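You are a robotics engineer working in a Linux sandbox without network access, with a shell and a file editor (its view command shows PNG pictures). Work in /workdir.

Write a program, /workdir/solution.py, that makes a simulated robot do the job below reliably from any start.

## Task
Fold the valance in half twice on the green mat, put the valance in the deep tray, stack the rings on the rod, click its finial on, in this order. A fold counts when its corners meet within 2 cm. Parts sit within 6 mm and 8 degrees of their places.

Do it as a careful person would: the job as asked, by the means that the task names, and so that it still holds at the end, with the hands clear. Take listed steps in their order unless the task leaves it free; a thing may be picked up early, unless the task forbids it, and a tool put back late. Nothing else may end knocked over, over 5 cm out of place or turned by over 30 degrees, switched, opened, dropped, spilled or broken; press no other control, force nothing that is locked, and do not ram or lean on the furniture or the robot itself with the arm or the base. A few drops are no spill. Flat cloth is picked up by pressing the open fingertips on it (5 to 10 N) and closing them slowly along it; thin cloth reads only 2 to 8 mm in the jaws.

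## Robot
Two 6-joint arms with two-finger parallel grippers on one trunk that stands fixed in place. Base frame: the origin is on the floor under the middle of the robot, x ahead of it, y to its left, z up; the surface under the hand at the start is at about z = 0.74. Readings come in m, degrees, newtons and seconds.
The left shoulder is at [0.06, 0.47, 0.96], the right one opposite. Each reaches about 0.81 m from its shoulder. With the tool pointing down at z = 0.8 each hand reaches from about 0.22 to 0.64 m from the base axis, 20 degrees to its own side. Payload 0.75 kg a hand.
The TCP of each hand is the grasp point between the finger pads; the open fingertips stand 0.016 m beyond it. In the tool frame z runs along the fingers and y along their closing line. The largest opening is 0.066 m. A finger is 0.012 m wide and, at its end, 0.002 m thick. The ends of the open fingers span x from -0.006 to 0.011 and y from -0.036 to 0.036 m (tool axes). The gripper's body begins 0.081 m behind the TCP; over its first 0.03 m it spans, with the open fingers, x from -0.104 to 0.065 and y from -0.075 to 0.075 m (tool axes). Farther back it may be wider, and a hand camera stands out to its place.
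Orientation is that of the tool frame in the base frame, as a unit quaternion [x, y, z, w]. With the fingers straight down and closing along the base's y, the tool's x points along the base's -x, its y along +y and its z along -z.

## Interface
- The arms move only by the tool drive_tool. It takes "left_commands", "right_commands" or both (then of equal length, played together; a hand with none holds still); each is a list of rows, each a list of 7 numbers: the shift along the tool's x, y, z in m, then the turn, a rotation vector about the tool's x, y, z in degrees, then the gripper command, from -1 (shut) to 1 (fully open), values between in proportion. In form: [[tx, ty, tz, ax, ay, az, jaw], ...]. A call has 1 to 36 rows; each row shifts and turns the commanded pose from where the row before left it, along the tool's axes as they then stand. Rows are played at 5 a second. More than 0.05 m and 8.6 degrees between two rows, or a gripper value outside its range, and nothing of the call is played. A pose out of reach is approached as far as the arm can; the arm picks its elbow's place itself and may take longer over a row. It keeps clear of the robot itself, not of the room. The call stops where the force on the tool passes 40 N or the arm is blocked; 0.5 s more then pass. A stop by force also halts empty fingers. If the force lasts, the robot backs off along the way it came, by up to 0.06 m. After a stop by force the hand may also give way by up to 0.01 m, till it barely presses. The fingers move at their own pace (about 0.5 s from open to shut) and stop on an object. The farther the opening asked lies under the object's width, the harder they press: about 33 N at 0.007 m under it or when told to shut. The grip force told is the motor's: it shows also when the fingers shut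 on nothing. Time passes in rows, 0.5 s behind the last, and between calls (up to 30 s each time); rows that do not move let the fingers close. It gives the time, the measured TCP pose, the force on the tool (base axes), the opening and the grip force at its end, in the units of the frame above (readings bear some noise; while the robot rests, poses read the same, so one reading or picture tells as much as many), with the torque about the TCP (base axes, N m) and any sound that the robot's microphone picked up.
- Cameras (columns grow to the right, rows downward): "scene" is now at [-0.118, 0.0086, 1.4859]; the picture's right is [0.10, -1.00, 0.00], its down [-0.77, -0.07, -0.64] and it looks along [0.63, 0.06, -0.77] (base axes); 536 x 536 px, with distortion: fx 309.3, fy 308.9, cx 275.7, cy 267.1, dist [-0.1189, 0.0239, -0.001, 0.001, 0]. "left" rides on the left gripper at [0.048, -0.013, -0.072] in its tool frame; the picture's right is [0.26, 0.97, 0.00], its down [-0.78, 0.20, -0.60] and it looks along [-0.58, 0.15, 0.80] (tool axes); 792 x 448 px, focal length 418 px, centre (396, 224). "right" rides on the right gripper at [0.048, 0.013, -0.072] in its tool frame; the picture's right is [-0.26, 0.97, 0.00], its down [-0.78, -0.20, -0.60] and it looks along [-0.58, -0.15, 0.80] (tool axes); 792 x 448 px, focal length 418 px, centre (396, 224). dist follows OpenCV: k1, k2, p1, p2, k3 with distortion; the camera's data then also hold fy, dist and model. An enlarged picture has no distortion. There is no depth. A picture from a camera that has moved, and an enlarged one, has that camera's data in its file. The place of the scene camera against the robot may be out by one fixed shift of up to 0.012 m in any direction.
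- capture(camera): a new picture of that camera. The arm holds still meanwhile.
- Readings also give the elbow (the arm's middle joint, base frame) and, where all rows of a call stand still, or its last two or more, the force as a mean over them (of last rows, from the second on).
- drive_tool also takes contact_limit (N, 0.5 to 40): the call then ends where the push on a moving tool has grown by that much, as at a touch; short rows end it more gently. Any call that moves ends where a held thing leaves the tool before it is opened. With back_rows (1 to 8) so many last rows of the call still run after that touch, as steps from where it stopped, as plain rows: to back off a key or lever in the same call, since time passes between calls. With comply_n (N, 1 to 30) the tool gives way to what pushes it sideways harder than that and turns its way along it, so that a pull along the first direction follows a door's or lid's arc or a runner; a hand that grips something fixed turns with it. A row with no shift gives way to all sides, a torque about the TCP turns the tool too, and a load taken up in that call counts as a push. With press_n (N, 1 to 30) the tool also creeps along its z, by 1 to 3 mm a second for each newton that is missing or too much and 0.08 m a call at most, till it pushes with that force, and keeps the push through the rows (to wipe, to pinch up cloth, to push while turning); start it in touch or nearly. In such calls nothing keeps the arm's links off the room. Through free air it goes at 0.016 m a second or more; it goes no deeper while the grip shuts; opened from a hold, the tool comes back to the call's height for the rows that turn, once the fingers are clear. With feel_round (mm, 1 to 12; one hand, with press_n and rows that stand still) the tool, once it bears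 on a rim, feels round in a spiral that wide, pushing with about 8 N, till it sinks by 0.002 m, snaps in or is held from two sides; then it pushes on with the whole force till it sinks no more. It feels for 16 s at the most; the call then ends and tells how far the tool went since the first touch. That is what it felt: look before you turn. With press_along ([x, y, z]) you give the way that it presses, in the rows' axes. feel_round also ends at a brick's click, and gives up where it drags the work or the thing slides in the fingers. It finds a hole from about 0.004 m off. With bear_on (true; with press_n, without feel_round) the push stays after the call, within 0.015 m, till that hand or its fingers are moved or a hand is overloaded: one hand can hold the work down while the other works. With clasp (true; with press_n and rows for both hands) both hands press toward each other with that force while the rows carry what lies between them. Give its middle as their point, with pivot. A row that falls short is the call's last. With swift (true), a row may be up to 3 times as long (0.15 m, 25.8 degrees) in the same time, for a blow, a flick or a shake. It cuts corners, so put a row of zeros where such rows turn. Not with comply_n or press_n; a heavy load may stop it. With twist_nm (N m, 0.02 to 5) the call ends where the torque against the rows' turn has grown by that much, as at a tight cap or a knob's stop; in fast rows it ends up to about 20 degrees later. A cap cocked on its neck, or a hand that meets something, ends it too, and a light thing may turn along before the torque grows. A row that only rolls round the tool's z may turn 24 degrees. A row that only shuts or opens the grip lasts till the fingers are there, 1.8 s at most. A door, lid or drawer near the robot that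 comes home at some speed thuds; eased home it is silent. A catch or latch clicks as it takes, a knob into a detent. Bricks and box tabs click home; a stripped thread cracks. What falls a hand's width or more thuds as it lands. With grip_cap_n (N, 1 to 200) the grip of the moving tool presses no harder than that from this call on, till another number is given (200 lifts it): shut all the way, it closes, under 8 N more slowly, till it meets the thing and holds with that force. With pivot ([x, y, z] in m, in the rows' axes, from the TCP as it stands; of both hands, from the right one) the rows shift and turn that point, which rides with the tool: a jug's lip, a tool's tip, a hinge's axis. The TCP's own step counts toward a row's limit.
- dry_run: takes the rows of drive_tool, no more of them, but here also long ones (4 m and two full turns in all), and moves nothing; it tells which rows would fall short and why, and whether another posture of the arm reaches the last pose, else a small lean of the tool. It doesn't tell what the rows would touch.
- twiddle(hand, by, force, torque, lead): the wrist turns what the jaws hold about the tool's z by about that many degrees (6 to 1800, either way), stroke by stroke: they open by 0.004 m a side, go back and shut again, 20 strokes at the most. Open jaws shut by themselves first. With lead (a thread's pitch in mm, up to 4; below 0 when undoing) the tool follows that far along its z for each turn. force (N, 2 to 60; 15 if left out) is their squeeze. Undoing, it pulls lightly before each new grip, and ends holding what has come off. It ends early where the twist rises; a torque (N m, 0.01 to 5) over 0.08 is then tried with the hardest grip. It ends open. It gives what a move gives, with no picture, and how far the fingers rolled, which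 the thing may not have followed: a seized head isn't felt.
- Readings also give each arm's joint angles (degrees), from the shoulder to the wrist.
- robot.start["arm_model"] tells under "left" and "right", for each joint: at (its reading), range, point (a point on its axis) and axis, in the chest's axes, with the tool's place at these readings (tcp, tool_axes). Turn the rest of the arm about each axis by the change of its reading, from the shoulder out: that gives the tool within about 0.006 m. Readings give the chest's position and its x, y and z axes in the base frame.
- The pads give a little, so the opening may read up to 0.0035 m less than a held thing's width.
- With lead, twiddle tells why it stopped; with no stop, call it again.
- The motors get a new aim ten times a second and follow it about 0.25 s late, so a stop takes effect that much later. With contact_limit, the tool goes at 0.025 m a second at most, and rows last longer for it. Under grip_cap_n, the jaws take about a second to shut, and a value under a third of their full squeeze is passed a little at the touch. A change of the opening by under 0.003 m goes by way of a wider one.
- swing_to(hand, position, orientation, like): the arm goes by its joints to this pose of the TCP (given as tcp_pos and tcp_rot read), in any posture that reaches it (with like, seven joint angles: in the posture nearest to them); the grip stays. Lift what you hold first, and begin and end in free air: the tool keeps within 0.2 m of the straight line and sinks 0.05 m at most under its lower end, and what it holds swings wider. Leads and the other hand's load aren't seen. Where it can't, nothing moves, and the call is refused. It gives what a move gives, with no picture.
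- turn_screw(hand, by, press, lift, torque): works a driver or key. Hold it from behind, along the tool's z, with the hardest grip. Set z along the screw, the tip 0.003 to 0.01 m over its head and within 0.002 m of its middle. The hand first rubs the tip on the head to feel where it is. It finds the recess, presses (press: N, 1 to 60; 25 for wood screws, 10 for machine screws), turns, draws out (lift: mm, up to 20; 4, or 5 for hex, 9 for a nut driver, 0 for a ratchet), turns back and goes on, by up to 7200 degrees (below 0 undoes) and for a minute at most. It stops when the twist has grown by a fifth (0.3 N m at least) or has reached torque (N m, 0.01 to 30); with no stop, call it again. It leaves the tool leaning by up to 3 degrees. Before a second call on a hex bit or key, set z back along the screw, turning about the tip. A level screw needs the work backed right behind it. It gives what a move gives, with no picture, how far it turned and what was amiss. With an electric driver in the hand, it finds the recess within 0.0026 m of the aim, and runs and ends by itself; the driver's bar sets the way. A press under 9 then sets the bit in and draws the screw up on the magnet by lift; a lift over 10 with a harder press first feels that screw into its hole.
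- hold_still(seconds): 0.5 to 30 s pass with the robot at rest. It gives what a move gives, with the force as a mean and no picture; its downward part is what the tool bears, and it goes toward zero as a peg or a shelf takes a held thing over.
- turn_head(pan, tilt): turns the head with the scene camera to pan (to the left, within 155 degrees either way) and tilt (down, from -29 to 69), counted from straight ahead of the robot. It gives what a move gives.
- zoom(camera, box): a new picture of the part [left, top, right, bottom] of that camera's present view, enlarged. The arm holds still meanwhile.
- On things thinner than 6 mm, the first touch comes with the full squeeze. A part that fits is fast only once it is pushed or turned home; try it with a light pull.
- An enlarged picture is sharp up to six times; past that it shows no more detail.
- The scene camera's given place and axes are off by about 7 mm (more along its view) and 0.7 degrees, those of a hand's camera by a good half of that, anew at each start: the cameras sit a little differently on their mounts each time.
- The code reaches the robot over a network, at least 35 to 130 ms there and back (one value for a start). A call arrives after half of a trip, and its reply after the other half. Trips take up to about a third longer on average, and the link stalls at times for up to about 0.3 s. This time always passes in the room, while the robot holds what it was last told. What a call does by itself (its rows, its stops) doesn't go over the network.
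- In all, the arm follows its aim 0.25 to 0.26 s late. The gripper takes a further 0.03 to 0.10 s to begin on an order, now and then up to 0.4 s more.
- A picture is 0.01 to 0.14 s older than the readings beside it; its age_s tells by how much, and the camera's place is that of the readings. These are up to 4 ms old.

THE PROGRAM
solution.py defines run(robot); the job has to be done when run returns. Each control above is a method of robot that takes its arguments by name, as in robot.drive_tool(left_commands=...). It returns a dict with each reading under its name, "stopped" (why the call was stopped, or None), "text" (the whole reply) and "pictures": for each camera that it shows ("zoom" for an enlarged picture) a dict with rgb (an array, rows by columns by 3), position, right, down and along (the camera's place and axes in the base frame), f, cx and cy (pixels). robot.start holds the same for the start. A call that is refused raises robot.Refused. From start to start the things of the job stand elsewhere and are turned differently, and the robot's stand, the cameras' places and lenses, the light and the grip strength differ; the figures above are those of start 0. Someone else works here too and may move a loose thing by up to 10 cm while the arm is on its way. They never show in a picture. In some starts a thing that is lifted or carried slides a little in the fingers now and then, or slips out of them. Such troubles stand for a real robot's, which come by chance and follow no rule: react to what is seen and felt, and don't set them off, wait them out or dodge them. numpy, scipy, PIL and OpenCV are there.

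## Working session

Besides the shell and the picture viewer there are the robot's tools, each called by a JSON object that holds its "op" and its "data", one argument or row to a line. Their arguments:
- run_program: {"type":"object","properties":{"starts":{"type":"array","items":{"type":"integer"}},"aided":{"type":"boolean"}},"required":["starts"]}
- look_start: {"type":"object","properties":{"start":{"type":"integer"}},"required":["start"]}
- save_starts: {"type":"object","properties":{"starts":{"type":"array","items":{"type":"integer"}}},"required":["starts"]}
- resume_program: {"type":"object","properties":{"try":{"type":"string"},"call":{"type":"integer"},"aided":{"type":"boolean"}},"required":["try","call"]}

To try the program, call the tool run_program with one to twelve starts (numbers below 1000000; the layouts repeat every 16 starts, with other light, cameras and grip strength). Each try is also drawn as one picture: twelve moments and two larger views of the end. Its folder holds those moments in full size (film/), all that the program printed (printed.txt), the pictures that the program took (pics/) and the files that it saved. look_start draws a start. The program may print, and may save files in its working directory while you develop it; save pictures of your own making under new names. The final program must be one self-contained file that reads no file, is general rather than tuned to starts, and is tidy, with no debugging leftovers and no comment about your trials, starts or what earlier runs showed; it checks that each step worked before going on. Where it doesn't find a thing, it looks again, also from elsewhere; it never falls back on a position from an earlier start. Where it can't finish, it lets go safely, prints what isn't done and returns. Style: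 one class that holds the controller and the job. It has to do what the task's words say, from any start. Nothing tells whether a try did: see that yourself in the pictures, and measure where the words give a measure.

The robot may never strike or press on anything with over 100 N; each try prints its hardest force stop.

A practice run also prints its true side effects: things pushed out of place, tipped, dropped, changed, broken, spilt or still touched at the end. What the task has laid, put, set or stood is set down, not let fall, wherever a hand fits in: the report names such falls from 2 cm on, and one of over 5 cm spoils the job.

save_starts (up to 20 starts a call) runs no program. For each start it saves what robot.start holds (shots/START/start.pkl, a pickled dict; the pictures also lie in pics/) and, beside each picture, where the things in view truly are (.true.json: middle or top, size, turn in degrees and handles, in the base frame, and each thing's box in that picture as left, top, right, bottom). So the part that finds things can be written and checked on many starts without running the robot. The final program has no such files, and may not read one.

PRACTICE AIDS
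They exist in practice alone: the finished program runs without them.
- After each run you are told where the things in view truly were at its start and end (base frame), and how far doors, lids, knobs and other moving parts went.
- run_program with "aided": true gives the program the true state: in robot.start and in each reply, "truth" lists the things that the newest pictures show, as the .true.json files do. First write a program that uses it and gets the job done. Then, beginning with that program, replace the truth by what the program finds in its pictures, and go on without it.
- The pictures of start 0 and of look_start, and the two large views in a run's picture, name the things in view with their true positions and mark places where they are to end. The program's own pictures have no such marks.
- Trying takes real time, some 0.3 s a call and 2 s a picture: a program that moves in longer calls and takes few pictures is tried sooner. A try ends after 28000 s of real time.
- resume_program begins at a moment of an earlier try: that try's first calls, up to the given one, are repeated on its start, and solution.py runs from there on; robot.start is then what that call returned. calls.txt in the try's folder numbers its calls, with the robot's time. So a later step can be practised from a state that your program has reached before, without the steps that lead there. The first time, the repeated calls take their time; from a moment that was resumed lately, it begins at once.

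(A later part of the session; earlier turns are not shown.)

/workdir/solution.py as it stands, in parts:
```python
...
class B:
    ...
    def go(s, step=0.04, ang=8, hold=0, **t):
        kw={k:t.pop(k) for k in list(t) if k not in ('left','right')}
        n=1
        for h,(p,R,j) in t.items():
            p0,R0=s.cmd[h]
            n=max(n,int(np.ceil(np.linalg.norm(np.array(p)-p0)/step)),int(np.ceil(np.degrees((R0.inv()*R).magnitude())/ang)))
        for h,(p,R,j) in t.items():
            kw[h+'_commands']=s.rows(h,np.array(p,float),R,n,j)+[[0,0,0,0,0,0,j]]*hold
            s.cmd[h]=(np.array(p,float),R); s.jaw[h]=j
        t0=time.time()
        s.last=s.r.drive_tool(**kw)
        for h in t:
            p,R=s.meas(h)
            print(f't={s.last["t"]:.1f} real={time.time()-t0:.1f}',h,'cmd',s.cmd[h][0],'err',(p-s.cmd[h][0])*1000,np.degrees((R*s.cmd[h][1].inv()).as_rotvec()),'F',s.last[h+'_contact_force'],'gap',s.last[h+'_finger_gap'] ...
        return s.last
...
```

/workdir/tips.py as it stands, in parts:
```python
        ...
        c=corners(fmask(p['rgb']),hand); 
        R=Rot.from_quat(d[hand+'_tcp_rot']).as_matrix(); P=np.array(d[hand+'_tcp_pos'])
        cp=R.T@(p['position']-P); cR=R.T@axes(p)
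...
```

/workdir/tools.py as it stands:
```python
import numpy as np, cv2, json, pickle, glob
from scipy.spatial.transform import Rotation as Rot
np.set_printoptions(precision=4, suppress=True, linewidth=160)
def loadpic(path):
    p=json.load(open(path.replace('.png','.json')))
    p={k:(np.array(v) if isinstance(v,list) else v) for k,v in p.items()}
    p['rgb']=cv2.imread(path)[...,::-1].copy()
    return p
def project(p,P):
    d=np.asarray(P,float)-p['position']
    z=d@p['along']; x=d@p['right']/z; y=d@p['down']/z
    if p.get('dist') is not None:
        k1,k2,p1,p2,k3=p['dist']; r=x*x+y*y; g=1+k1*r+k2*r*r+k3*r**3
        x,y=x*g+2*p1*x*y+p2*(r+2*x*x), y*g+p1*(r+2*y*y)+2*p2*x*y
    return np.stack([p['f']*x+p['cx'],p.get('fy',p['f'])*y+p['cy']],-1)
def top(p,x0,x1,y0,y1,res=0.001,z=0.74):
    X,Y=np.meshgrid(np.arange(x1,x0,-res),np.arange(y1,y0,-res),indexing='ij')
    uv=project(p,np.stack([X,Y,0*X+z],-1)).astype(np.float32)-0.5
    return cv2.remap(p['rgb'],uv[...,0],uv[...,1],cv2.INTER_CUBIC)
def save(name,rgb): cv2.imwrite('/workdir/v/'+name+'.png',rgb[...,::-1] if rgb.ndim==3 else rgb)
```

```bash
cd /workdir; mkdir -p src; cat > src/00_head.py <<'EOF'
"""Open out and fold a valance, lay it in the deep tray, stack the rings on the rod, click the finial on.

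All places are kept in the frame of the cutting mat, whose printed grid serves to correct the
cameras and, through the hand cameras, the arms.  Poses are 4 x 4 matrices; a hand's pose is that
of the point between its fingertips.
"""
import cv2
import numpy as np
from scipy import ndimage
from scipy.optimize import least_squares
from scipy.spatial.transform import Rotation

HANDS = ("left", "right")
UP = np.array([0.0, 0.0, 1.0])
MAT_Z = 0.74
GRID = 0.05
MAX_GAP = 0.066
TIP = np.array([0.0025, 0.0, 0.016])  # middle of the fingertips in the tool frame
REACH = 0.585                         # shoulder to wrist, with the elbow still a little bent


class Failed(Exception):
    """A step could not be finished."""


class Job:
    def __init__(self, robot):
        self.robot = robot
        self.state = robot.start
        self.phase = None                                  # where the grid's lines lie
        self.scene_error = np.eye(4)
        self.scene_known = False
        self.shoulder, self.links = {}, {}
        for hand in HANDS:
            model = robot.start["arm_model"][hand]
            points = np.array([model["point"][i] for i in (1, 3, 5)] + [model["tcp"]])
            self.shoulder[hand] = points[0] + robot.start["chest position"]
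            self.links[hand] = np.linalg.norm(np.diff(points, axis=0), axis=1)
        self.errors = {hand: np.zeros(19) for hand in HANDS}
        self.sightings = {hand: [] for hand in HANDS}
        self.tip_pixels = {}
        self.command = {hand: self.reading(hand) for hand in HANDS}
        self.gap = {hand: MAX_GAP for hand in HANDS}

EOF
cat > src/10_geom.py <<'EOF'
    # ------------------------------------------------------------------ geometry

    @staticmethod
    def pose(position=(0, 0, 0), axes=np.eye(3)):
        pose = np.eye(4)
        pose[:3, :3], pose[:3, 3] = axes, position
        return pose

    @staticmethod
    def turn(vector):
        return cv2.Rodrigues(np.asarray(vector, float))[0]

    @staticmethod
    def turn_of(axes):
        return Rotation.from_matrix(axes).as_rotvec()

    @staticmethod
    def unit(vector):
        vector = np.asarray(vector, float)
        return vector / max(np.linalg.norm(vector), 1e-12)

    @staticmethod
    def at(point, height):
        """The point over the given one at this height above the mat."""
        return np.array([point[0], point[1], MAT_Z + height])

    @staticmethod
    def left_of(direction):
        return np.array([-direction[1], direction[0]])

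    def shifted(self, pose, shift):
        return self.pose(pose[:3, 3] + shift, pose[:3, :3])

    def between(self, first, second, part):
        turn = self.turn_of(second[:3, :3] @ first[:3, :3].T)
        return self.pose(first[:3, 3] + part * (second[:3, 3] - first[:3, 3]),
                         self.turn(part * turn) @ first[:3, :3])

    def downward(self, position, yaw=0.0, lean=0.0):
        """Fingers down, the hand camera looking along yaw, the fingertips leaning that way too."""
        return self.pose(position, Rotation.from_euler("ZY", [yaw, 180 - lean], degrees=True).as_matrix())

EOF
cat > src/20_cam.py <<'EOF'
    # ------------------------------------------------------------------ cameras

    def camera_pose(self, picture):
        axes = np.stack([picture["right"], picture["down"], picture["along"]], axis=1)
        return self.pose(picture["position"], Rotation.from_matrix(axes).as_matrix())

    @staticmethod
    def rays(view, pixels):
        """Directions of pixels in the camera's own axes."""
        pixels = np.asarray(pixels, float).reshape(-1, 2) + 0.5
        return np.c_[(pixels - (view["cx"], view["cy"])) / view["f"], np.ones(len(pixels))]

    @staticmethod
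    def project(view, points):
        local = (np.asarray(points, float) - view["pose"][:3, 3]) @ view["pose"][:3, :3]
        depth = np.maximum(local[..., 2:], 1e-3)
        return local[..., :2] / depth * view["f"] + (view["cx"] - 0.5, view["cy"] - 0.5)

    def on_level(self, view, pixels, height):
        """Where the rays of pixels meet the level at this height above the mat."""
        rays = self.rays(view, pixels) @ view["pose"][:3, :3].T
        origin = view["pose"][:3, 3]
        return origin + rays * (MAT_Z + height - origin[2]) / np.minimum(rays[:, 2:], -1e-3)

    @staticmethod
    def is_mat(rgb):
        red, green, blue = cv2.split(cv2.GaussianBlur(rgb.astype(np.float32), (0, 0), 0.8) + 2)
        return (green > 1.08 * red) & (green > 1.08 * blue) & (green > 22)

    def grid_marks(self, view):
        """Rays to the middles of the mat's lines, and the normals of the planes that hold the lines."""
        inside = ndimage.binary_erosion(self.is_mat(view["rgb"]), iterations=5)
        if inside.sum() < 500:
            return np.zeros((0, 3)), np.zeros((0, 3))
        level = np.log(view["rgb"].astype(np.float32).sum(axis=2) + 30)
        gx, gy, gxx, gxy, gyy = (ndimage.gaussian_filter(level, 1.6, order=order)
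                                 for order in ((0, 1), (1, 0), (0, 2), (1, 1), (2, 0)))
        weight = np.hypot((gxx - gyy) / 2, gxy) * inside * (gxx + gyy < 0)
        angle = np.arctan2(-cv2.GaussianBlur(2 * gxy * weight, (0, 0), 3),
                           -cv2.GaussianBlur((gxx - gyy) * weight, (0, 0), 3)) / 2
        nx, ny = np.cos(angle), np.sin(angle)
        bend = gxx * nx * nx + 2 * gxy * nx * ny + gyy * ny * ny
        offset = -(gx * nx + gy * ny) / np.minimum(bend, -1e-9)
        crest = inside & (bend < -3 * np.median(np.abs(bend[inside]))) & (np.abs(offset) < 0.6)
        _, labels, stats, _ = cv2.connectedComponentsWithStats(crest.astype(np.uint8))
        crest &= (stats[:, 4] >= 10)[labels]
        rows, columns = np.nonzero(crest)
        pixels = np.c_[columns + (offset * nx)[crest], rows + (offset * ny)[crest]]
        rays = self.rays(view, pixels)
        normals = np.cross(rays, self.rays(view, pixels + np.c_[-ny[crest], nx[crest]]))
        return rays, normals / np.linalg.norm(normals, axis=1, keepdims=True)

    def level_by_grid(self, rays, normals, axes):
        """Camera axes in which the mat's lines run along x and y."""
        for width in (0.12, 0.08, 0.05, 0.04, 0.03, 0.03):
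            turned = normals @ axes.T
            along = np.eye(3)[(np.abs(turned[:, 1]) < np.abs(turned[:, 0])).astype(int)]
            miss = (turned * along).sum(axis=1)
            weight = ((rays @ axes.T)[:, 2] < -0.3) / (1 + (miss / width) ** 2) ** 2
            slope = np.cross(turned, along)
            step = np.linalg.solve(slope.T @ (slope * weight[:, None]) + 0.3 * np.eye(3), slope.T @ (weight * miss))
            axes = self.turn(-step) @ axes
        return axes

    def fit_grid(self, views, guess, rough):
        """The pose near the guess from which the views show the mat's grid, or None."""
        rays, normals = (np.vstack(part) for part in zip(*map(self.grid_marks, views)))
        if len(rays) < 300:
            return None
        axes = self.level_by_grid(rays, normals, guess[:3, :3]) if rough else guess[:3, :3]
        turned = np.abs(normals @ axes.T)[:, :2]
        keep = (turned.min(axis=1) < 0.12) & ((rays @ axes.T)[:, 2] < -0.35)
        rays, across = rays[keep], turned[keep].argmax(axis=1)
        if np.bincount(across, minlength=2).min() < 100:
            return None
        each, sides = np.arange(len(rays)), np.eye(3)[across]
        down = rays @ axes.T
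        spread = down[:, :2] / -down[:, 2:]
        heights = guess[2, 3] - MAT_Z + np.arange(-0.025, 0.025, 0.001)
        waves = np.exp(2j * np.pi / GRID * np.outer(heights, spread[each, across]) - (spread ** 2).sum(axis=1) / 2)
        sums = waves @ sides[:, :2]
        best = np.abs(sums).sum(axis=1).argmax()
        place = np.r_[-np.angle(sums[best]) * GRID / (2 * np.pi), heights[best]]
        for width in (8, 6, 4, 3, 2, 1.5, 1, 1):
            down = rays @ axes.T
            spread = down[:, :2] / -down[:, 2:]
            slant = spread[each, across]
            miss = (place[across] + place[2] * slant + GRID / 2) % GRID - GRID / 2
            pixel = place[2] * np.sqrt((1 + (spread ** 2).sum(axis=1)) * (1 + slant ** 2)) / views[0]["f"]
            weight = 1 / (pixel * (1 + (miss / width / np.maximum(0.001, 0.7 * pixel)) ** 2)) ** 2
            push = place[2] * (sides + np.outer(slant, UP)) / -down[:, 2:]
            slope = np.c_[np.cross(down, push), sides[:, :2], slant]
            normal = slope.T @ (slope * weight[:, None]) + 1e3 * np.eye(6)
            step = -np.linalg.solve(normal, slope.T @ (weight * miss))
            axes, place = self.turn(step[:3]) @ axes, place + step[3:]
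        doubt = np.sqrt(np.diag(np.linalg.inv(normal)))
        if np.mean(np.abs(miss) < 1.2 * pixel) < 0.9 or doubt[:3].max() > 0.002 or doubt[3:].max() > 0.0012:
            return None
        if self.phase is None:
            self.phase = guess[:2, 3] - place[:2]
        shift = (place[:2] + self.phase - guess[:2, 3] + GRID / 2) % GRID - GRID / 2
        return self.pose(self.at(guess[:2, 3] + shift, place[2]), axes)

EOF
cat > src/30_arm.py <<'EOF'
    # ------------------------------------------------------------------ arm model

    def reading(self, hand):
        return self.pose(self.state[hand + "_tcp_pos"], Rotation.from_quat(self.state[hand + "_tcp_rot"]).as_matrix())

    def joints(self, hand, tool):
        """Axis of each joint, and a point on it, with the tool at this pose and the elbow up."""
        upper, fore, palm = self.links[hand]
        shoulder, wrist = self.shoulder[hand], tool[:3, 3] - palm * tool[:3, 2]
        span = min(np.linalg.norm(wrist - shoulder), upper + fore - 1e-4)
        out = self.unit(wrist - shoulder)
        hinge = self.unit(np.cross(UP, out))
        foot = (span ** 2 + upper ** 2 - fore ** 2) / (2 * span)
        elbow = shoulder + foot * out + np.sqrt(max(upper ** 2 - foot ** 2, 0)) * np.cross(out, hinge)
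        forearm = self.unit(wrist - elbow)
        return [(UP, shoulder), (hinge, shoulder), (hinge, elbow), (forearm, wrist),
                (self.unit(np.cross(forearm, tool[:3, 2])), wrist), (tool[:3, 2], wrist)]

    def arm_error(self, hand, joints, errors):
        """The motion that takes the tool from where it is read to where it is."""
        shoulder, elbow = joints[0][1], joints[2][1]
        tilt = self.turn([*errors[9:11], 0])
        motion = self.pose(shoulder - tilt @ shoulder + errors[6:9], tilt)
        stretch = {2: errors[11] * self.unit(elbow - shoulder), 3: errors[12] * joints[3][0]}
        for index, (axis, point) in enumerate(joints):
            turn = self.turn(axis * errors[index])
            motion = motion @ self.pose(point - turn @ point + stretch.get(index, 0), turn)
        return motion

    def mount_error(self, errors):
        return self.pose(errors[13:16], self.turn(errors[16:19]))

    def true_pose(self, hand, read):
        return self.arm_error(hand, self.joints(hand, read), self.errors[hand]) @ read @ self.pose(TIP)

    def command_for(self, hand, pose):
        tool = read = pose @ self.pose(-TIP)
        for _ in range(4):
            read = np.linalg.inv(self.arm_error(hand, self.joints(hand, read), self.errors[hand])) @ tool
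        return read

    def where(self, hand):
        return self.true_pose(hand, self.reading(hand))

    def aim(self, hand):
        return self.true_pose(hand, self.command[hand])

    def mounted(self, mount, errors):
        """The hand camera's true pose in the tool frame, from the one that is told."""
        return self.pose(mount[:3, 3] + errors[13:16], self.turn(errors[16:19]) @ mount[:3, :3])

    def fit_arm(self, hand):
        """Joint offsets, link lengths and camera mount that explain all that the hand camera has seen."""
        usual = np.repeat([0.03, 0.06, 0.008, 0.003, 0.002, 0.005, 0.007], [3, 3, 3, 2, 2, 3, 3])

        def misses(errors):
            parts = [errors / usual]
            for read, joints, mount, seen in self.sightings[hand]:
                camera = self.arm_error(hand, joints, errors) @ read @ self.mounted(mount, errors)
                parts += [(camera[:3, 3] - seen[:3, 3]) / 0.0004,
                          cv2.Rodrigues(camera[:3, :3] @ seen[:3, :3].T)[0].ravel() / 0.0015]
            if hand in self.tip_pixels:
                view, pixels = self.tip_pixels[hand]
                camera = dict(view, pose=self.mounted(view["mount"], errors))
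                parts.append((self.project(camera, self.tip_corners(hand)) - pixels).ravel() / 2)
            return np.concatenate(parts)

        self.errors[hand] = least_squares(misses, self.errors[hand], x_scale=usual, loss="soft_l1", f_scale=2,
                                          max_nfev=15).x

    @staticmethod
    def tip_corners(hand):
        """The four inner corners of the open fingertips in the tool frame."""
        side = MAX_GAP / 2 * (1 if hand == "left" else -1)
        return TIP + [(0.0048, -side, 0), (-0.0048, -side, 0), (0.0048, side, 0), (-0.0048, side, 0)]

    def find_tips(self, hand, views):
        """Find the open fingertips: what stays dark in views of different backgrounds."""
        rgb = np.array([cv2.GaussianBlur(view["rgb"], (0, 0), 0.7) for view in views], np.float32)
        green = np.median(rgb[..., 1] - 0.5 * rgb[..., 0], axis=0)
        window = np.ones((15, 15), np.uint8)
        low, high = cv2.erode(green, window), cv2.dilate(green, window)
        dark = np.where(high - low > 15, green < (low + high) / 2, green < 33)
        flip = 1 if hand == "left" else -1
        expected = self.project(dict(views[0], pose=self.mounted(views[0]["mount"], self.errors[hand])),
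                                self.tip_corners(hand))
        rows, columns = np.nonzero(ndimage.binary_opening(dark))
        points, pixels = np.c_[columns, rows], []
        for near, way in zip(expected, ((1, -1), (1, 0.25), (-0.3, -1), (-1, -0.15))):
            close = points[np.abs(points - near).max(axis=1) < 55]
            if not len(close):
                return
            score = close @ (way[0] * flip, way[1])
            pixels.append(close[score > score.max() - 0.7].mean(axis=0))
        if np.abs(pixels - expected).max() < 45:
            self.tip_pixels[hand] = ({key: views[0][key] for key in ("f", "cx", "cy", "mount")}, np.array(pixels))

EOF
cat > t_cal.py <<'EOF'
import glob,pickle,time,sys
exec(''.join(open(f).read() for f in sorted(glob.glob('src/[0-3]*.py'))))
np.set_printoptions(precision=2,suppress=True,linewidth=170)
class R: pass
for run in ('003_start0','003_start9'):
    data=pickle.load(open(f'runs/{run}/data.pkl','rb')); r=R(); r.start=pickle.load(open(f'runs/{run}/start.pkl','rb'))
    j=Job(r); j.phase=np.array([0.002,0.027])
    for hand in HANDS:
        views=[]
        for h,st,p,cp,cq in data:
            if h!=hand: continue
            j.state=st; read=j.reading(h); v=dict(p); told=j.camera_pose(p); v['mount']=np.linalg.inv(read)@told
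            J=j.joints(h,read)
            guess=j.arm_error(h,J,j.errors[h])@read@j.mounted(v['mount'],j.errors[h])
            t=time.time();seen=j.fit_grid([v],guess,len(j.sightings[h])<1)
            if st[h+'_finger_gap']>0.06: views.append(v)
            if seen is None: print('none'); continue
            j.sightings[h].append((read,J,v['mount'],seen)); t1=time.time(); j.fit_arm(h)
            if len(j.sightings[h])<9: print(h,(seen-guess)[:3,3]*1000,np.degrees(j.turn_of(seen[:3,:3]@guess[:3,:3].T)),round(t1-t,2),round(time.time()-t1,2))
        e=j.errors[hand]; print(np.degrees(e[:6]),e[6:9]*1e3,np.degrees(e[9:11]),e[11:13]*1e3,e[13:16]*1e3,np.degrees(e[16:]))
        j.find_tips(hand,views[:5]); v,px=j.tip_pixels[hand]
        print(px.ravel(),(j.project(dict(v,pose=j.mounted(v['mount'],e)),j.tip_corners(hand))-px).ravel())
        j.fit_arm(hand)
        e=j.errors[hand]; print(np.degrees(e[:6]),e[6:9]*1e3,np.degrees(e[9:11]),e[11:13]*1e3,e[13:16]*1e3,np.degrees(e[16:]))
        print((j.project(dict(v,pose=j.mounted(v['mount'],e)),j.tip_corners(hand))-px).ravel())
        E=[(j.arm_error(hand,J,e)@read@j.mounted(m,e)-seen)[:3,3]*1000 for read,J,m,seen in j.sightings[hand]]; print('rms',np.sqrt(np.mean(np.square(E),0)))
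EOF
python3 t_cal.py
```

```text
left [-0.33  2.37  1.84] [-3.31  0.79  1.13] 0.08 0.03
left [1.34 1.02 0.38] [-0.19 -0.02 -0.09] 0.07 0.03
left [0.99 0.87 0.81] [-0.37  0.16 -0.09] 0.07 0.04
left [ 0.47 -0.49  0.87] [-0.02 -0.05  0.03] 0.06 0.07
left [ 0.67 -0.18 -0.18] [0.04 0.06 0.  ] 0.05 0.07
left [ 0.32  0.03 -0.33] [-0.01 -0.03 -0.02] 0.06 0.05
left [0.02 0.28 0.28] [-0.03 -0.03  0.01] 0.05 0.08
left [ 0.01 -0.03  0.37] [-0.03 -0.01  0.  ] 0.06 0.09
[ 1.37 -0.19 -0.05 -4.31  0.06  2.51] [ 0.37  2.39 -1.46] [-0.34  0.17] [-0.09 -0.43] [-0.76 -0.43 -3.53] [0.05 0.47 0.03]Traceback (most recent call last):
  File "/workdir/t_cal.py", line 21, in <module>
    j.find_tips(hand,views[:5]); v,px=j.tip_pixels[hand]
                                      ~~~~~~~~~~~~^^^^^^
KeyError: 'left'
```

```bash
cd /workdir; cat > t.py <<'EOF'
from tools import *
ims=[]
for run in ('003_start0','003_start9'):
    data=pickle.load(open(f'runs/{run}/data.pkl','rb'))
    for hand in ('left','right'):
        V=[p for h,st,p,_,_ in data if h==hand and st[h+'_finger_gap']>0.06][:5]
        rgb = np.array([cv2.GaussianBlur(view["rgb"], (0, 0), 0.7) for view in V], np.float32)
        g=np.sort(rgb[...,1]-0.5*rgb[...,0],axis=0)[-2]
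        print(np.percentile(g[300:,:150],[5,50,95]),np.percentile(g[:80],[5,50,95]))
        e=np.median([np.hypot(cv2.Sobel(np.log(x+10),-1,1,0),cv2.Sobel(np.log(x+10),-1,0,1)).max(2) for x in rgb],axis=0)
        ims.append(np.hstack([np.clip(g*2.5,0,255),np.clip(e*100,0,255)])[:300].astype(np.uint8))
save('t',np.vstack(ims))
EOF
python3 t.py
```

```text
[  2.   11.5 100.5] [ 71.  90. 109.]
[ 7.5 10.  71. ] [55. 66. 81.]
[ 5.5  8.5 31. ] [55.5 70.  84.5]
[ 7.5 10.  71.5] [64.  73.5 81. ]
```

View /workdir/v/t.png

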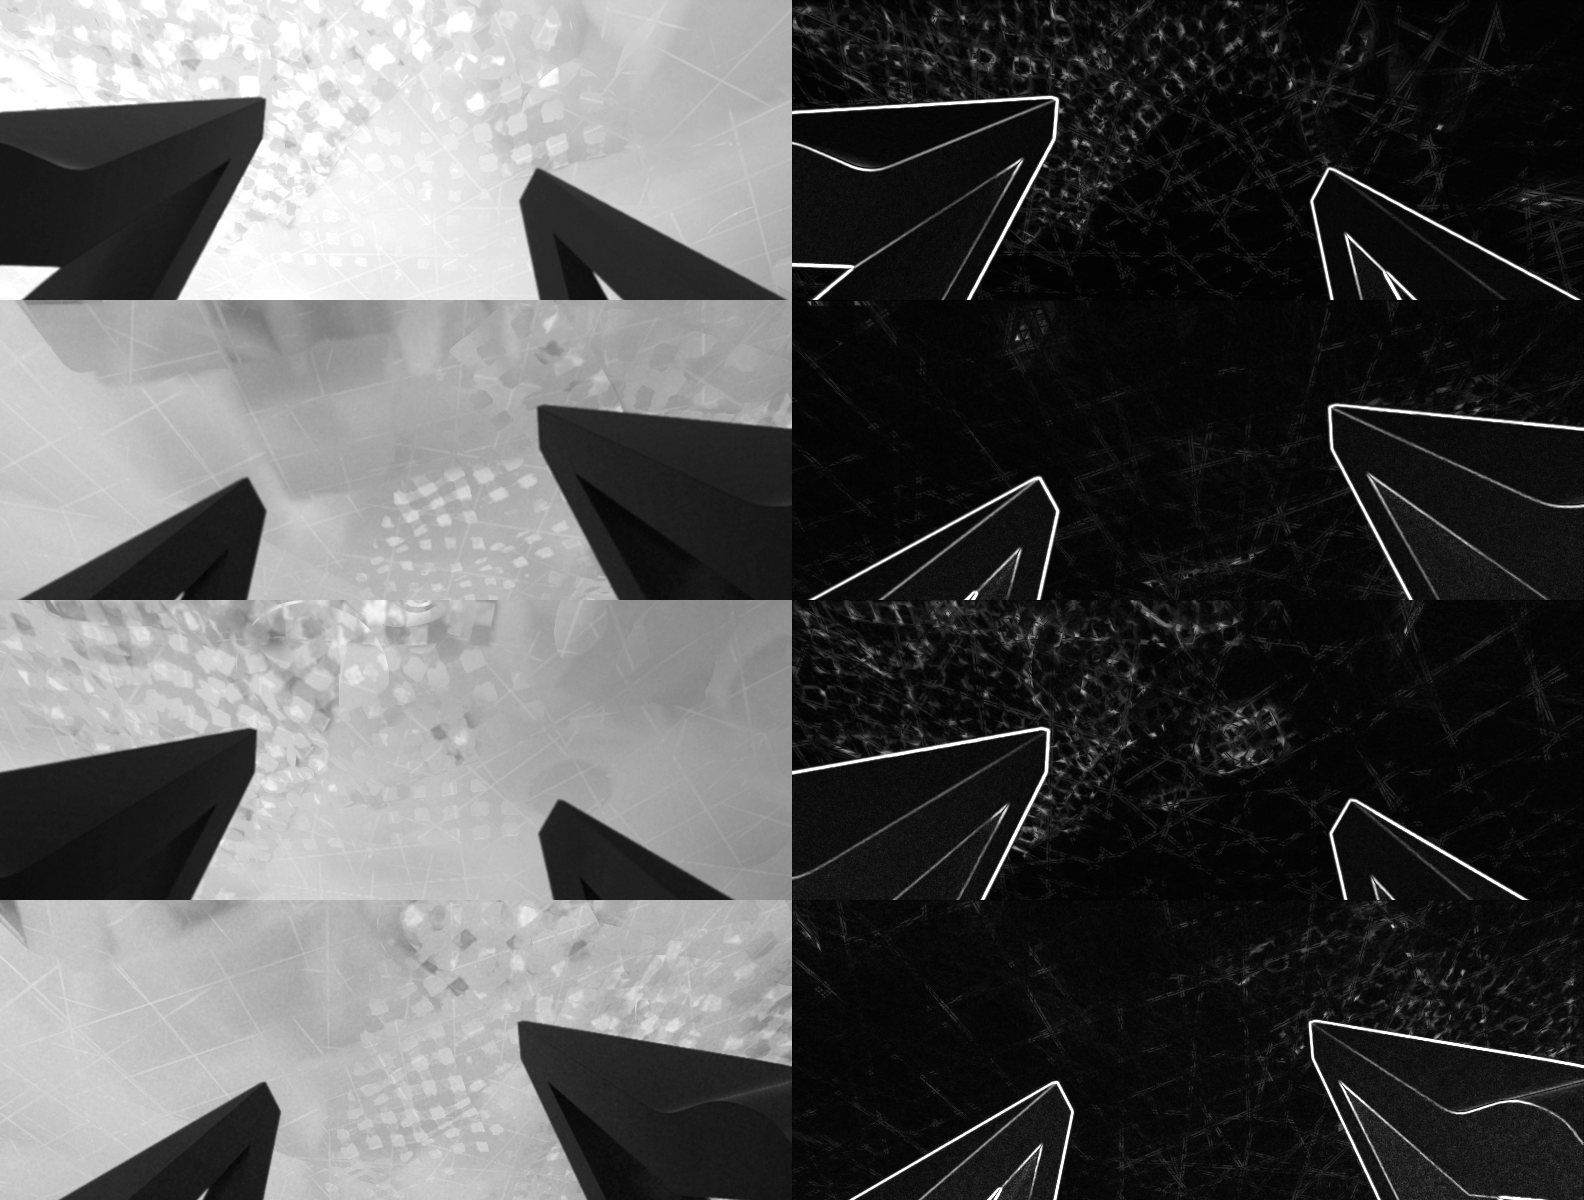

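```bash
cd /workdir; python3 - <<'EOF'
s=open('src/30_arm.py').read()
a=s.index('        green = np.median(rgb'); b=s.index('        flip = 1')
s=s[:a]+'''        green = np.sort(rgb[..., 1] - 0.5 * rgb[..., 0], axis=0)[-2]
        dark = green < 0.55 * np.median(green[:60])
'''+s[b:]
s=s.replace('''    def mount_error(self, errors):
        return self.pose(errors[13:16], self.turn(errors[16:19]))

''','')
s=s.replace("[0.03, 0.06, 0.008, 0.003, 0.002, 0.005, 0.007]","[0.03, 0.06, 0.008, 0.005, 0.001, 0.005, 0.007]")
open('src/30_arm.py','w').write(s)
EOF
python3 t_cal.py
```

```text
left [-0.33  2.37  1.84] [-3.31  0.79  1.13] 0.12 0.06
left [1.33 1.01 0.31] [-0.19 -0.02 -0.1 ] 0.11 0.05
left [0.98 0.88 0.75] [-0.36  0.14 -0.09] 0.07 0.05
left [ 0.42 -0.39  0.7 ] [-0.01 -0.03  0.03] 0.06 0.07
left [ 0.68 -0.29  0.01] [0.02 0.03 0.  ] 0.06 0.1
left [ 0.31  0.02 -0.26] [-0.01 -0.03 -0.01] 0.11 0.1
left [-0.    0.29 -0.03] [-0.01 -0.02  0.01] 0.09 0.08
left [ 0.02 -0.09  0.28] [-0.02 -0.    0.  ] 0.07 0.07
[ 1.37 -0.2  -0.04 -4.29  0.05  2.5 ] [ 0.28  2.35 -1.31] [-0.35  0.19] [-0.11 -0.34] [-0.76 -0.41 -3.5 ] [0.05 0.47 0.03]
[263.    99.   261.6  136.4  537.5  168.   520.17 200.33] [ 1.74  5.7   0.07  6.22 -4.76  2.18 -3.54  1.07]
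[ 1.38 -0.25 -0.11 -4.31  0.14  2.73] [-0.65  2.81 -1.46] [-0.3   0.25] [ 0.08 -0.05] [-1.46 -0.63 -3.31] [ 0.05  0.42 -0.18]
[ 2.23  2.49  0.37  3.36 -3.24  0.5  -2.29 -0.44]
rms [0.21 0.2  0.16]
right [ 0.68 -1.71 -4.52] [-2.64 -1.04  3.28] 0.04 0.03
right [-1.68  0.78 -0.98] [-0.26  0.04  0.13] 0.05 0.05
right [-1.76 -1.8   0.07] [ 0.02 -0.54  0.06] 0.06 0.07
right [ 1.3   0.82 -0.01] [-0.12 -0.15 -0.  ] 0.07 0.08
right [-0.4   0.19 -0.22] [ 0.03 -0.07 -0.01] 0.05 0.07
right [-0.42  0.45 -0.82] [ 0.01 -0.08 -0.03] 0.05 0.08
right [ 0.07 -0.05 -0.23] [-0.12 -0.01 -0.03] 0.05 0.07
right [-0.21  0.13 -0.33] [ 0.   -0.05 -0.02] 0.05 0.11
[ 0.75  0.53 -0.03 -2.28 -0.67 -1.5 ] [-2.37 -0.32 -0.23] [-0.17 -0.6 ] [0.19 0.01] [-1.54  0.91  3.55] [ 0.5   0.23 -0.03]
[538.   107.   540.25 148.75 246.   178.   265.   211.5 ] [-5.09  5.53 -4.41  4.1  -0.9   3.13 -1.95  2.21]
[ 0.76  0.48 -0.06 -2.28 -0.59 -1.62] [-2.65 -0.21 -1.01] [-0.16 -0.57] [ 0.33 -0.15] [-1.89  0.57  3.34] [0.53 0.21 0.1 ]
[-3.25  2.63 -2.58  1.41  0.66  1.11 -0.38  0.28]
rms [0.18 0.28 0.17]
left [  0.18   1.74 -11.92] [ 0.28 -2.37 -5.82] 0.08 0.06
left [-0.04  0.91  0.62] [-0.03  0.   -0.09] 0.07 0.04
left [1.19 0.07 0.81] [ 0.03  0.01 -0.02] 0.06 0.05
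left [-0.12 -0.36 -0.01] [ 0.03  0.02 -0.02] 0.05 0.05
left [-1.72  0.94  0.16] [-0.1   0.03 -0.01] 0.05 0.08
left [-0.41 -0.21 -0.02] [0.01 0.   0.  ] 0.05 0.07
left [ 0.58 -0.36  0.  ] [ 0.06 -0.01 -0.01] 0.05 0.08
left [-0.02  0.44  0.34] [-0.01  0.04 -0.02] 0.05 0.09
[ 0.12  0.25 -0.43 -0.54 -1.87  6.27] [-7.8   0.05 -1.82] [-0.09 -0.12] [-0.28 -0.52] [ 0.67 -2.71 10.19] [-0.12 -0.03  0.08]
[254.5 130.5 253.6 170.4 559.  200.  539.  234. ] [ 6.4   3.63  4.22  3.56 -3.66  2.78 -2.6   0.85]
[ 0.15  0.24 -0.44 -0.57 -1.88  6.27] [-8.95  0.14 -0.83] [-0.06 -0.07] [-0.29 -0.14] [ 0.05 -2.35 10.8 ] [-0.13 -0.08  0.12]
[ 4.16  1.53  2.13  1.98 -2.76  1.36 -1.91 -0.21]
rms [0.17 0.26 0.18]
right [-7.94  2.59  7.02] [-0.12 -1.15 -1.46] 0.06 0.03
right [-0.54 -0.34 -0.65] [0.16 0.08 0.12] 0.05 0.03
right [ 0.86 -4.02 -1.59] [ 0.22 -0.48  0.01] 0.06 0.08
right [-1.87 -0.56 -0.87] [0.07 0.   0.  ] 0.06 0.06
right [-0.11 -0.39 -0.14] [ 0.02 -0.07 -0.02] 0.06 0.05
right [-0.25 -0.12 -0.36] [-0.04  0.01  0.02] 0.06 0.27
right [-0.46 -0.12 -0.16] [ 0.04 -0.   -0.02] 0.07 0.13
right [ 0.17 -0.07 -0.13] [ 0.02 -0.03 -0.01] 0.05 0.07
[-0.1  -0.33  0.1   0.   -1.37  1.31] [-4.23 -1.85  1.15] [0.08 0.28] [0.05 0.03] [ 6.41  3.63 -6.7 ] [0.67 0.07 0.01]
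[518.5 122.5 521.  157.6 263.5 182.  280.  211.5] [-4.23  8.03 -3.24  7.4  -1.98  6.94 -3.29  5.97]
[-0.08 -0.36  0.1   0.   -1.32  1.25] [-4.37 -1.71 -0.65] [0.09 0.3 ] [ 0.06 -0.03] [ 6.02  3.35 -8.32] [0.7  0.04 0.09]
[-4.24  3.07 -3.23  2.37  0.4   2.15 -1.11  1.13]
rms [0.21 0.27 0.14]
```

```bash
cd /workdir; sed -i 's/TIP = np.array(\[0.0025, 0.0, 0.016\])/TIP = np.array([0.003, 0.0, 0.016]) /' src/00_head.py; sed -i 's|side = MAX_GAP / 2 \* (1 if|side = (MAX_GAP / 2 + 0.0006) * (1 if|' src/30_arm.py
cat > src/40_move.py <<'EOF'
    # ------------------------------------------------------------------ moving

    def row(self, start, end, gap):
        shift = start[:3, :3].T @ (end[:3, 3] - start[:3, 3])
        turn = np.degrees(self.turn_of(start[:3, :3].T @ end[:3, :3]))
        return [float(value) for value in (*shift, *turn, np.clip(2 * gap / MAX_GAP - 1, -1, 1))]

    def play(self, steps, **options):
        """Play one call of (pose, gap) steps for each hand named.  True if it ran to its end."""
        commands, ends = {}, {}
        for hand, own in steps.items():
            poses = [self.command[hand]] + [self.command_for(hand, pose) for pose, _ in own]
            commands[hand + "_commands"] = [self.row(start, end, gap)
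                                            for start, end, (_, gap) in zip(poses, poses[1:], own)]
            ends[hand] = poses[-1]
        self.state = self.robot.drive_tool(**commands, **options)
        whole = not self.state["stopped"] and "out of reach" not in self.state["text"]
        for hand, own in steps.items():
            self.command[hand] = ends[hand] if whole and "press_n" not in options else self.reading(hand)
            self.gap[hand] = own[-1][1]
        return whole

    def move(self, paths, speed=0.2, gap=None, rest=0, **options):
        """Take the hands together through their lists of poses, the jaws going to gap on the way."""
        poses = {hand: [self.aim(hand)] + (path if isinstance(path, list) else [path]) for hand, path in paths.items()}
        steps = {hand: [] for hand in paths}
        for leg in range(len(next(iter(poses.values()))) - 1):
            count = 1
            for own in poses.values():
                angle = np.linalg.norm(self.turn_of(own[leg][:3, :3].T @ own[leg + 1][:3, :3]))
                length = np.linalg.norm(own[leg + 1][:3, 3] - own[leg][:3, 3])
                count = max(count, int(np.ceil(np.degrees(angle) / 8 - 1e-3)), int(np.ceil(5 * length / speed - 1e-3)))
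            for hand, own in poses.items():
                steps[hand] += [(self.between(own[leg], own[leg + 1], (index + 1) / count),
                                 self.gap[hand] if gap is None else gap) for index in range(count)]
        steps = {hand: own + own[-1:] * rest for hand, own in steps.items()}
        for first in range(0, len(next(iter(steps.values()))), 36):
            if not self.play({hand: own[first:first + 36] for hand, own in steps.items()}, **options):
                return False
        return True

    def settle(self, goals, within=0.001, tries=4):
        """Take out what the joints' friction has left between the hands and their goals."""
        for _ in range(tries):
            misses = {hand: goal[:3, 3] - self.where(hand)[:3, 3] for hand, goal in goals.items()}
            if max(np.linalg.norm(miss) for miss in misses.values()) < within:
                break
            self.move({hand: self.pose(self.aim(hand)[:3, 3] + np.clip(miss, -0.008, 0.008), goals[hand][:3, :3])
                       for hand, miss in misses.items()})

    def grip(self, hands, gap, rows=1, **options):
        """Bring the jaws to this gap, evenly over so many rows."""
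        return self.play({hand: [(self.aim(hand), own) for own in np.linspace(self.gap[hand], gap, rows + 1)[1:]]
                          for hand in hands}, **options)

    # ------------------------------------------------------------------ looking

    def hand_view(self, hand, learn=True):
        """A picture of a hand's camera with its true pose; the grid in it improves the arm's model."""
        picture = self.robot.capture(camera=hand)["pictures"][hand]
        read, told = self.reading(hand), self.camera_pose(picture)
        mount, joints = np.linalg.inv(read) @ told, self.joints(hand, read)
        guess = self.arm_error(hand, joints, self.errors[hand]) @ read @ self.mounted(mount, self.errors[hand])
        view = dict(picture, mount=mount, pose=guess)
        seen = self.fit_grid([view], guess, rough=len(self.sightings[hand]) < 2)
        if seen is not None:
            view["pose"] = seen
            if learn:
                self.sightings[hand].append((read, joints, mount, seen))
                self.fit_arm(hand)
        return view

    def scene_view(self, centre, size):
        """An enlarged picture of the scene camera that is about size wide at centre."""
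        head = self.head
        local = (centre - head["pose"][:3, 3]) @ head["pose"][:3, :3]
        lens = np.array([[head["f"], 0, head["cx"]], [0, head.get("fy", head["f"]), head["cy"]], [0, 0, 1]])
        middle = cv2.projectPoints(local[None], np.zeros(3), np.zeros(3), lens, head.get("dist"))[0].ravel()
        limits = np.array(head["rgb"].shape[1::-1])
        half = np.clip(size / 2 * head["f"] / local[2], limits.min() / 12, limits.min() / 2)
        middle = np.clip(middle, half, limits - half)
        box = [int(round(value)) for value in (*(middle - half), *(middle + half))]
        picture = self.robot.zoom(camera="scene", box=box)["pictures"]["zoom"]
        return dict(picture, pose=self.camera_pose(picture) @ self.scene_error)

    def top_view(self, view, centre, size, height=0.0, pixel=0.001):
        """The view redrawn from above, and the place on the mat of each of its pixels."""
        steps = (np.arange(int(size / pixel)) + 0.5) * pixel - size / 2
        places = np.stack(np.meshgrid(centre[0] - steps, centre[1] - steps, indexing="ij"), axis=-1)
        pixels = self.project(view, np.dstack([places, np.full(places.shape[:2], MAT_Z + height)])).astype(np.float32)
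        return cv2.remap(view["rgb"], pixels[..., 0], pixels[..., 1], cv2.INTER_LINEAR), places

    def rest_pose(self, hand):
        side = 1 if hand == "left" else -1
        return self.downward(self.at((0.24, 0.44 * side), 0.3), -15 * side)

    def calibrate(self):
        """Show each hand camera the mat from several poses, then set the scene camera right."""
        self.head = dict(self.robot.start["pictures"]["scene"])
        self.head["pose"] = self.camera_pose(self.head)
        views = {hand: [] for hand in HANDS}
        for x, y, height, yaw, lean in ((0.34, 0.18, 0.19, 10, 0), (0.56, 0.17, 0.15, -25, 25), (0.56, 0.3, 0.16, -70, 0),
                                        (0.42, 0.4, 0.15, -110, 0), (0.3, 0.3, 0.15, -45, -12)):
            self.move({hand: self.downward(self.at((x, y * side), height), yaw * side, lean)
                       for hand, side in zip(HANDS, (1, -1))}, gap=MAX_GAP, rest=1)
            for hand in HANDS:
                views[hand].append(self.hand_view(hand))
        for hand in HANDS:
            self.find_tips(hand, views[hand])
            self.fit_arm(hand)
        self.move({hand: self.rest_pose(hand) for hand in HANDS})
        views = [self.scene_view(self.at(centre, 0), 0.5) for centre in ((0.5, 0.3), (0.55, -0.15))]
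        seen = self.fit_grid(views, views[0]["pose"], rough=False)
        self.scene_error = np.linalg.inv(views[0]["pose"]) @ seen

EOF
cat > dev.py <<'EOF'

# ---- development harness
import pickle, time, os
np.set_printoptions(precision=1, suppress=True, linewidth=200)
class Spy:
    def __init__(s, r, n=0): s.r=r; s.n=n; s.start=r.start; s.Refused=r.Refused; s.last=r.start
    def __getattr__(s, k):
        f=getattr(s.r,k)
        def g(**kw):
            s.n+=1; s.last=f(**kw); return s.last
        return g
class Dev(Job):
    verbose=True
    def play(self, steps, **o):
        t0=time.time()
        ok=super().play(steps, **o)
        if self.verbose or not ok:
            for h in steps:
                w=self.where(h); g=steps[h][-1][0]
                print(f"#{self.robot.n} t={self.state['t']:.0f} ({time.time()-t0:.0f}s) {h[0]} n={len(steps[h])} at",(w[:3,3]-[0,0,MAT_Z])*1000,'err',(w-g)[:3,3]*1000,np.degrees(self.turn_of(w[:3,:3]@g[:3,:3].T)),'F',self.state[h+'_contact_force'],f"gap {self.state[h+'_finger_gap']*1000:.1f} {self.state[h+'_grasp_force']}",o or '',self.state['stopped'] or '')
        extra=[l for l in self.state['text'].split('\n') if not l.startswith(('t:','left_','right_','chest','head pan','left joints allow','right joints allow'))]
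        if extra: print('    TEXT',extra)
        return ok
    def checkpoint(self,name):
        d={k:v for k,v in self.__dict__.items() if k not in('robot',)}
        d['_n']=self.robot.n
        pickle.dump(d,open(f'ck_{name}.pkl','wb')); print('CHECKPOINT',name,'call',self.robot.n)
    @classmethod
    def restore(cls,robot,path):
        d=pickle.load(open(path,'rb')); j=cls.__new__(cls); j.robot=Spy(robot,d.pop('_n')); j.__dict__.update(d); return j
    def truth(self,name='valance'):
        return [t for t in self.robot.last.get('truth',[]) if t['name']==name]
    def off(self):
        return np.r_[(self.phase-[0.002,0.0275]+0.025)%0.05-0.025,0]
    def tc(self,label=''):
        t=self.truth()
        if not t: return None
        c=np.array(t[0]['own_corners'])+self.off()
        print('TRUTH',label,((c-[0,0,MAT_Z])*1000).round().astype(int).tolist(),'top',t[0]['top_z'],'open',t[0].get('lies_open'),{k:v for k,v in t[0].items() if k not in('name','centre','corners','top_z','own_corners','lies_open','box')} or '')
        return c
    def snap(self,name,centre=(0.45,0.05),size=0.7,hands=()):
        self.shots=getattr(self,'shots',0)+1
        if size:
            v=self.scene_view(self.at(centre,0),size); cv2.imwrite(f's{self.shots:02d}_{name}.png',v['rgb'][...,::-1]); pickle.dump(v,open(f's{self.shots:02d}_{name}.pkl','wb'))
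            c=self.tc(name)
        for h in hands:
            v=self.hand_view(h,learn=False); cv2.imwrite(f's{self.shots:02d}_{name}_{h[0]}.png',v['rgb'][...,::-1]); pickle.dump(v,open(f's{self.shots:02d}_{name}_{h[0]}.pkl','wb'))
        return c if size else None
    def report(self):
        for h in HANDS:
            e=self.errors[h]; print(h,len(self.sightings[h]),h in self.tip_pixels,np.degrees(e[:6]),e[6:9]*1e3,np.degrees(e[9:11]),e[11:13]*1e3,e[13:16]*1e3,np.degrees(e[16:]))
        print('phase',self.phase*1000,'scene',self.head['pose'][:3,:3]@self.scene_error[:3,3]*1000,np.degrees(self.turn_of(self.scene_error[:3,:3])))
EOF
cat > mk.sh <<'EOF'
#!/bin/bash
# mk.sh exp.py : development build
cd /workdir; cat src/[0-8]*.py dev.py $1 > solution.py; python3 -m py_compile solution.py
EOF
chmod +x mk.sh
cat > sheet.py <<'EOF'
import sys,glob,cv2,numpy as np,os
run=sorted(glob.glob(f'/workdir/runs/{sys.argv[1]}*'))[-1]; pat=sys.argv[2] if len(sys.argv)>2 else 's*.png'; H=int(sys.argv[3]) if len(sys.argv)>3 else 400
fs=sorted(sum((glob.glob(run+'/'+p) for p in pat.split(',')),[])); rows=[[]]; W=1700
for f in fs:
    im=cv2.imread(f); k=H/im.shape[0]*(1 if im.shape[1]<1.3*im.shape[0] else 0.8); im=cv2.resize(im,None,fx=k,fy=k,interpolation=cv2.INTER_AREA if k<1 else cv2.INTER_CUBIC)
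    im=cv2.copyMakeBorder(im,0,max(0,H-im.shape[0]),0,2,0)[:H]
    cv2.putText(im,os.path.basename(f)[:-4],(4,16),0,0.55,(0,255,255),2)
    if sum(x.shape[1] for x in rows[-1])+im.shape[1]>W: rows.append([])
    rows[-1].append(im)
rows=[np.hstack(r) for r in rows]; W=max(r.shape[1] for r in rows)
cv2.imwrite('/workdir/v/t.png',np.vstack([cv2.copyMakeBorder(r,0,0,0,W-r.shape[1],0) for r in rows])); print(run,len(fs))
EOF
cat > e1.py <<'EOF'
def run(robot):
    j=Dev(Spy(robot)); j.calibrate(); j.report(); j.checkpoint('cal')
    c=j.snap('start')
    # touch the mat
    P=j.downward(j.at((0.27,-0.27),0.02),0)
    j.move({'right':[j.shifted(P,0.1*UP),P]},gap=0.04); j.settle({'right':P})
    j.move({'right':j.shifted(P,-0.03*UP)},speed=0.02,contact_limit=3)
    j.grip(['right'],0.04,2)
    j.grip(['right'],0.04,4,press_n=6)
    j.grip(['right'],0.04,2)
    j.move({'right':P},speed=0.05)
    j.move({'right':[j.shifted(P,0.1*UP),j.rest_pose('right')]})
    # flap A
    A=c[0]; inward=j.unit([0.0,1.0])
    g=A[:2]+0.03*inward
    P=j.downward(j.at(g,0.035),-50)
    j.move({'left':[j.shifted(P,0.12*UP),P]},gap=0.04); j.settle({'left':P},within=0.002)
    j.snap('over',g,0.3,['left'])
    j.move({'left':j.shifted(P,-0.027*UP)},speed=0.05)
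    j.grip(['left'],0.04,4,press_n=5)
    j.snap('press',g,0.3,['left'])
    j.grip(['left'],0.0,8,press_n=5)
    j.snap('shut',g,0.3,['left'])
    j.move({'left':j.shifted(P,0.03*UP)},speed=0.08)
    j.snap('lift',g,0.4,['left'])
EOF
./mk.sh e1.py
```

```text
(no output)
```

{"op": "run_program", "data": {
  "starts": [0],
  "aided": true
}}

```text
start 0: the program ran to its end; ended at 41 s after 43 calls; force stops 0; side effects: cafe curtain is still touched; picture: runs/004_start0/film.png
truly, at the start (base frame, m): valance middle [0.434, 0.061, 0.746], its own corners [[0.379, 0.039, 0.742], [0.331, -0.185, 0.745], [0.425, 0.087, 0.754], [0.553, 0.305, 0.742]], 60% lying open; green mat top [0.612, 0.069, 0.74], turned -90.0 degrees; order tray top [0.427, -0.34, 0.745], turned -102.0 degrees; curtain ring rod middle [0.562, 0.37, 0.785], turned -88.0 degrees; curtain ring middle [0.291, 0.534, 0.745], turned 118.0 degrees; curtain ring middle [0.272, 0.398, 0.75], turned 27.0 degrees; curtain ring middle [0.337, 0.41, 0.75], turned -87.0 degrees; curtain ring middle [0.424, 0.552, 0.745], turned 167.0 degrees; curtain ring middle [0.554, 0.462, 0.745], turned -69.0 degrees; ball finial middle [0.478, 0.454, 0.755], turned -60.0 degrees; curtain ring tray middle [0.337, 0.375, 0.744], turned -87.0 degrees; deep tray middle [0.427, -0.34, 0.755], turned -102.0 degrees
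truly, at the end (base frame, m): valance middle [0.433, 0.061, 0.748], its own corners [[0.383, 0.051, 0.782], [0.331, -0.185, 0.745], [0.424, 0.089, 0.748], [0.55, 0.3, 0.757]], 59% lying open; order tray top [0.427, -0.34, 0.745], turned -102.0 degrees; curtain ring rod middle [0.562, 0.37, 0.785], turned -88.0 degrees; curtain ring middle [0.291, 0.534, 0.745], turned 118.0 degrees; curtain ring middle [0.272, 0.398, 0.75], turned 27.0 degrees; curtain ring middle [0.337, 0.41, 0.75], turned -87.0 degrees; curtain ring middle [0.424, 0.552, 0.745], turned 167.0 degrees; ball finial middle [0.478, 0.454, 0.755], turned -60.0 degrees; curtain ring tray middle [0.337, 0.375, 0.744], turned -87.0 degrees; hem guide middle [0.275, -0.614, 0.748], turned -90.0 degrees; bobbin case middle [0.35, -0.57, 0.747], turned -90.0 degrees; deep tray middle [0.427, -0.34, 0.755], turned -102.0 degrees; wound bobbin middle [0.35, -0.64, 0.746], turned -90.0 degrees; bobbin cover middle [0.445, -0.575, 0.758], turned -90.0 degrees; thread guide post middle [0.51, -0.57, 0.766], turned -90.0 degrees; guide thumb nut middle [0.27, -0.705, 0.745], turned -90.0 degrees
 (1s) r n=1 at [ 269.9 -268.8   18.9] err [3.8 5.9 5.1] [ 1.2 -0.6 -0.1] F [0.1, 0.4, 0.1] gap 40.0 0.1  
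#22 t=19 (1s) r n=1 at [ 268.6 -270.2   18.3] err [2.4 5.7 3.3] [ 1.1 -0.5  0.2] F [0.2, -0.4, -0.4] gap 40.0 0.1  
#23 t=20 (1s) r n=1 at [ 267.6 -270.8   18.3] err [0.  4.9 1.6] [ 0.9 -0.3  0.2] F [-0.8, 0.5, -0.4] gap 40.0 0.0  
#24 t=21 (1s) r n=1 at [ 266.6 -272.2   18.2] err [-3.4  2.7 -0.2] [0.5 0.  0.3] F [-1.0, -1.4, -0.8] gap 40.0 0.0  
#25 t=22 (2s) r n=8 at [ 268.9 -270.8    9. ] err [-1.1 -0.8 19. ] [ 0.7 -0.1 -0.2] F [-0.4, -0.7, 1.1] gap 40.0 0.1 {'contact_limit': 3} stopped in row 6 (right hand): the force on the tool changed by as much as was asked; the commanded pose now lies on the row's line, as far along as the tool got
    TEXT ["stopped in row 6 (right hand): the force on the tool changed by as much as was asked; the commanded pose now lies on the row's line, as far along as the tool got"]
#26 t=24 (1s) r n=2 at [ 268.9 -270.8    9.1] err [ 0.  -0.   0.1] [-0. -0. -0.] F [0.1, -0.1, -0.5] gap 40.0 0.1  
#27 t=25 (2s) r n=4 at [ 269.1 -270.5    8.9] err [ 0.2  0.3 -0.1] [-0. -0. -0.] F [-3.7, -2.0, 15.6] gap 40.5 1.2 {'press_n': 6} 
#28 t=26 (1s) r n=2 at [ 269.1 -270.5    8.9] err [0. 0. 0.] [0. 0. 0.] F [-4.1, -2.7, 12.7] gap 40.5 1.4  
#29 t=27 (1s) r n=2 at [ 267.1 -274.1   12.8] err [-2.9 -4.1 -7.2] [-0.4  0.5  0.3] F [-0.3, -0.9, -1.4] gap 40.0 0.1  
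#30 t=29 (3s) r n=10 at [ 238.1 -439.5  291.6] err [-1.9  0.5 -8.4] [0.2 0.5 0.1] F [-0.6, 1.3, -0.4] gap 40.0 0.2  
#31 t=33 (4s) l n=14 at [377.3  65.8  34.4] err [ 0.2  0.8 -0.6] [ 0.5 -0.   0.1] F [0.4, -0.3, 0.7] gap 40.0 0.0  
TRUTH over [[377, 35, 2], [329, -189, 5], [423, 83, 14], [551, 301, 2]] top 0.766 open 0.6 
#34 t=34 (2s) l n=3 at [378.2  65.8   7.1] err [ 1.   0.7 -0.9] [ 0.4 -0.2  0.2] F [0.6, 1.0, 0.8] gap 40.0 0.1  
#35 t=36 (5s) l n=4 at [378.5  65.3   0.9] err [ 1.3  0.2 -7.1] [ 0.3 -0.3  0.2] F [-1.8, 3.2, 8.7] gap 40.0 0.1 {'press_n': 5} 
TRUTH press [[376, 31, 8], [329, -189, 5], [423, 85, 9], [551, 301, 2]] top 0.766 open 0.61 
#38 t=39 (11s) l n=8 at [377.5  65.2   0.8] err [-1.1 -0.  -0.1] [ 0.1  0.2 -0.4] F [-1.1, 0.8, 6.2] gap 2.4 32.1 {'press_n': 5} 
TRUTH shut [[386, 40, 2], [329, -189, 5], [422, 84, 8], [546, 301, 7]] top 0.766 open 0.59 
#41 t=41 (6s) l n=5 at [371.4  71.6  44.5] err [ -5.8   6.6 -20.5] [ 1.7  1.2 -0.3] F [0.6, 0.5, -1.7] gap 2.4 33.1  
TRUTH lift [[381, 47, 42], [329, -189, 5], [422, 85, 8], [548, 296, 16]] top 0.797 open 0.59
```

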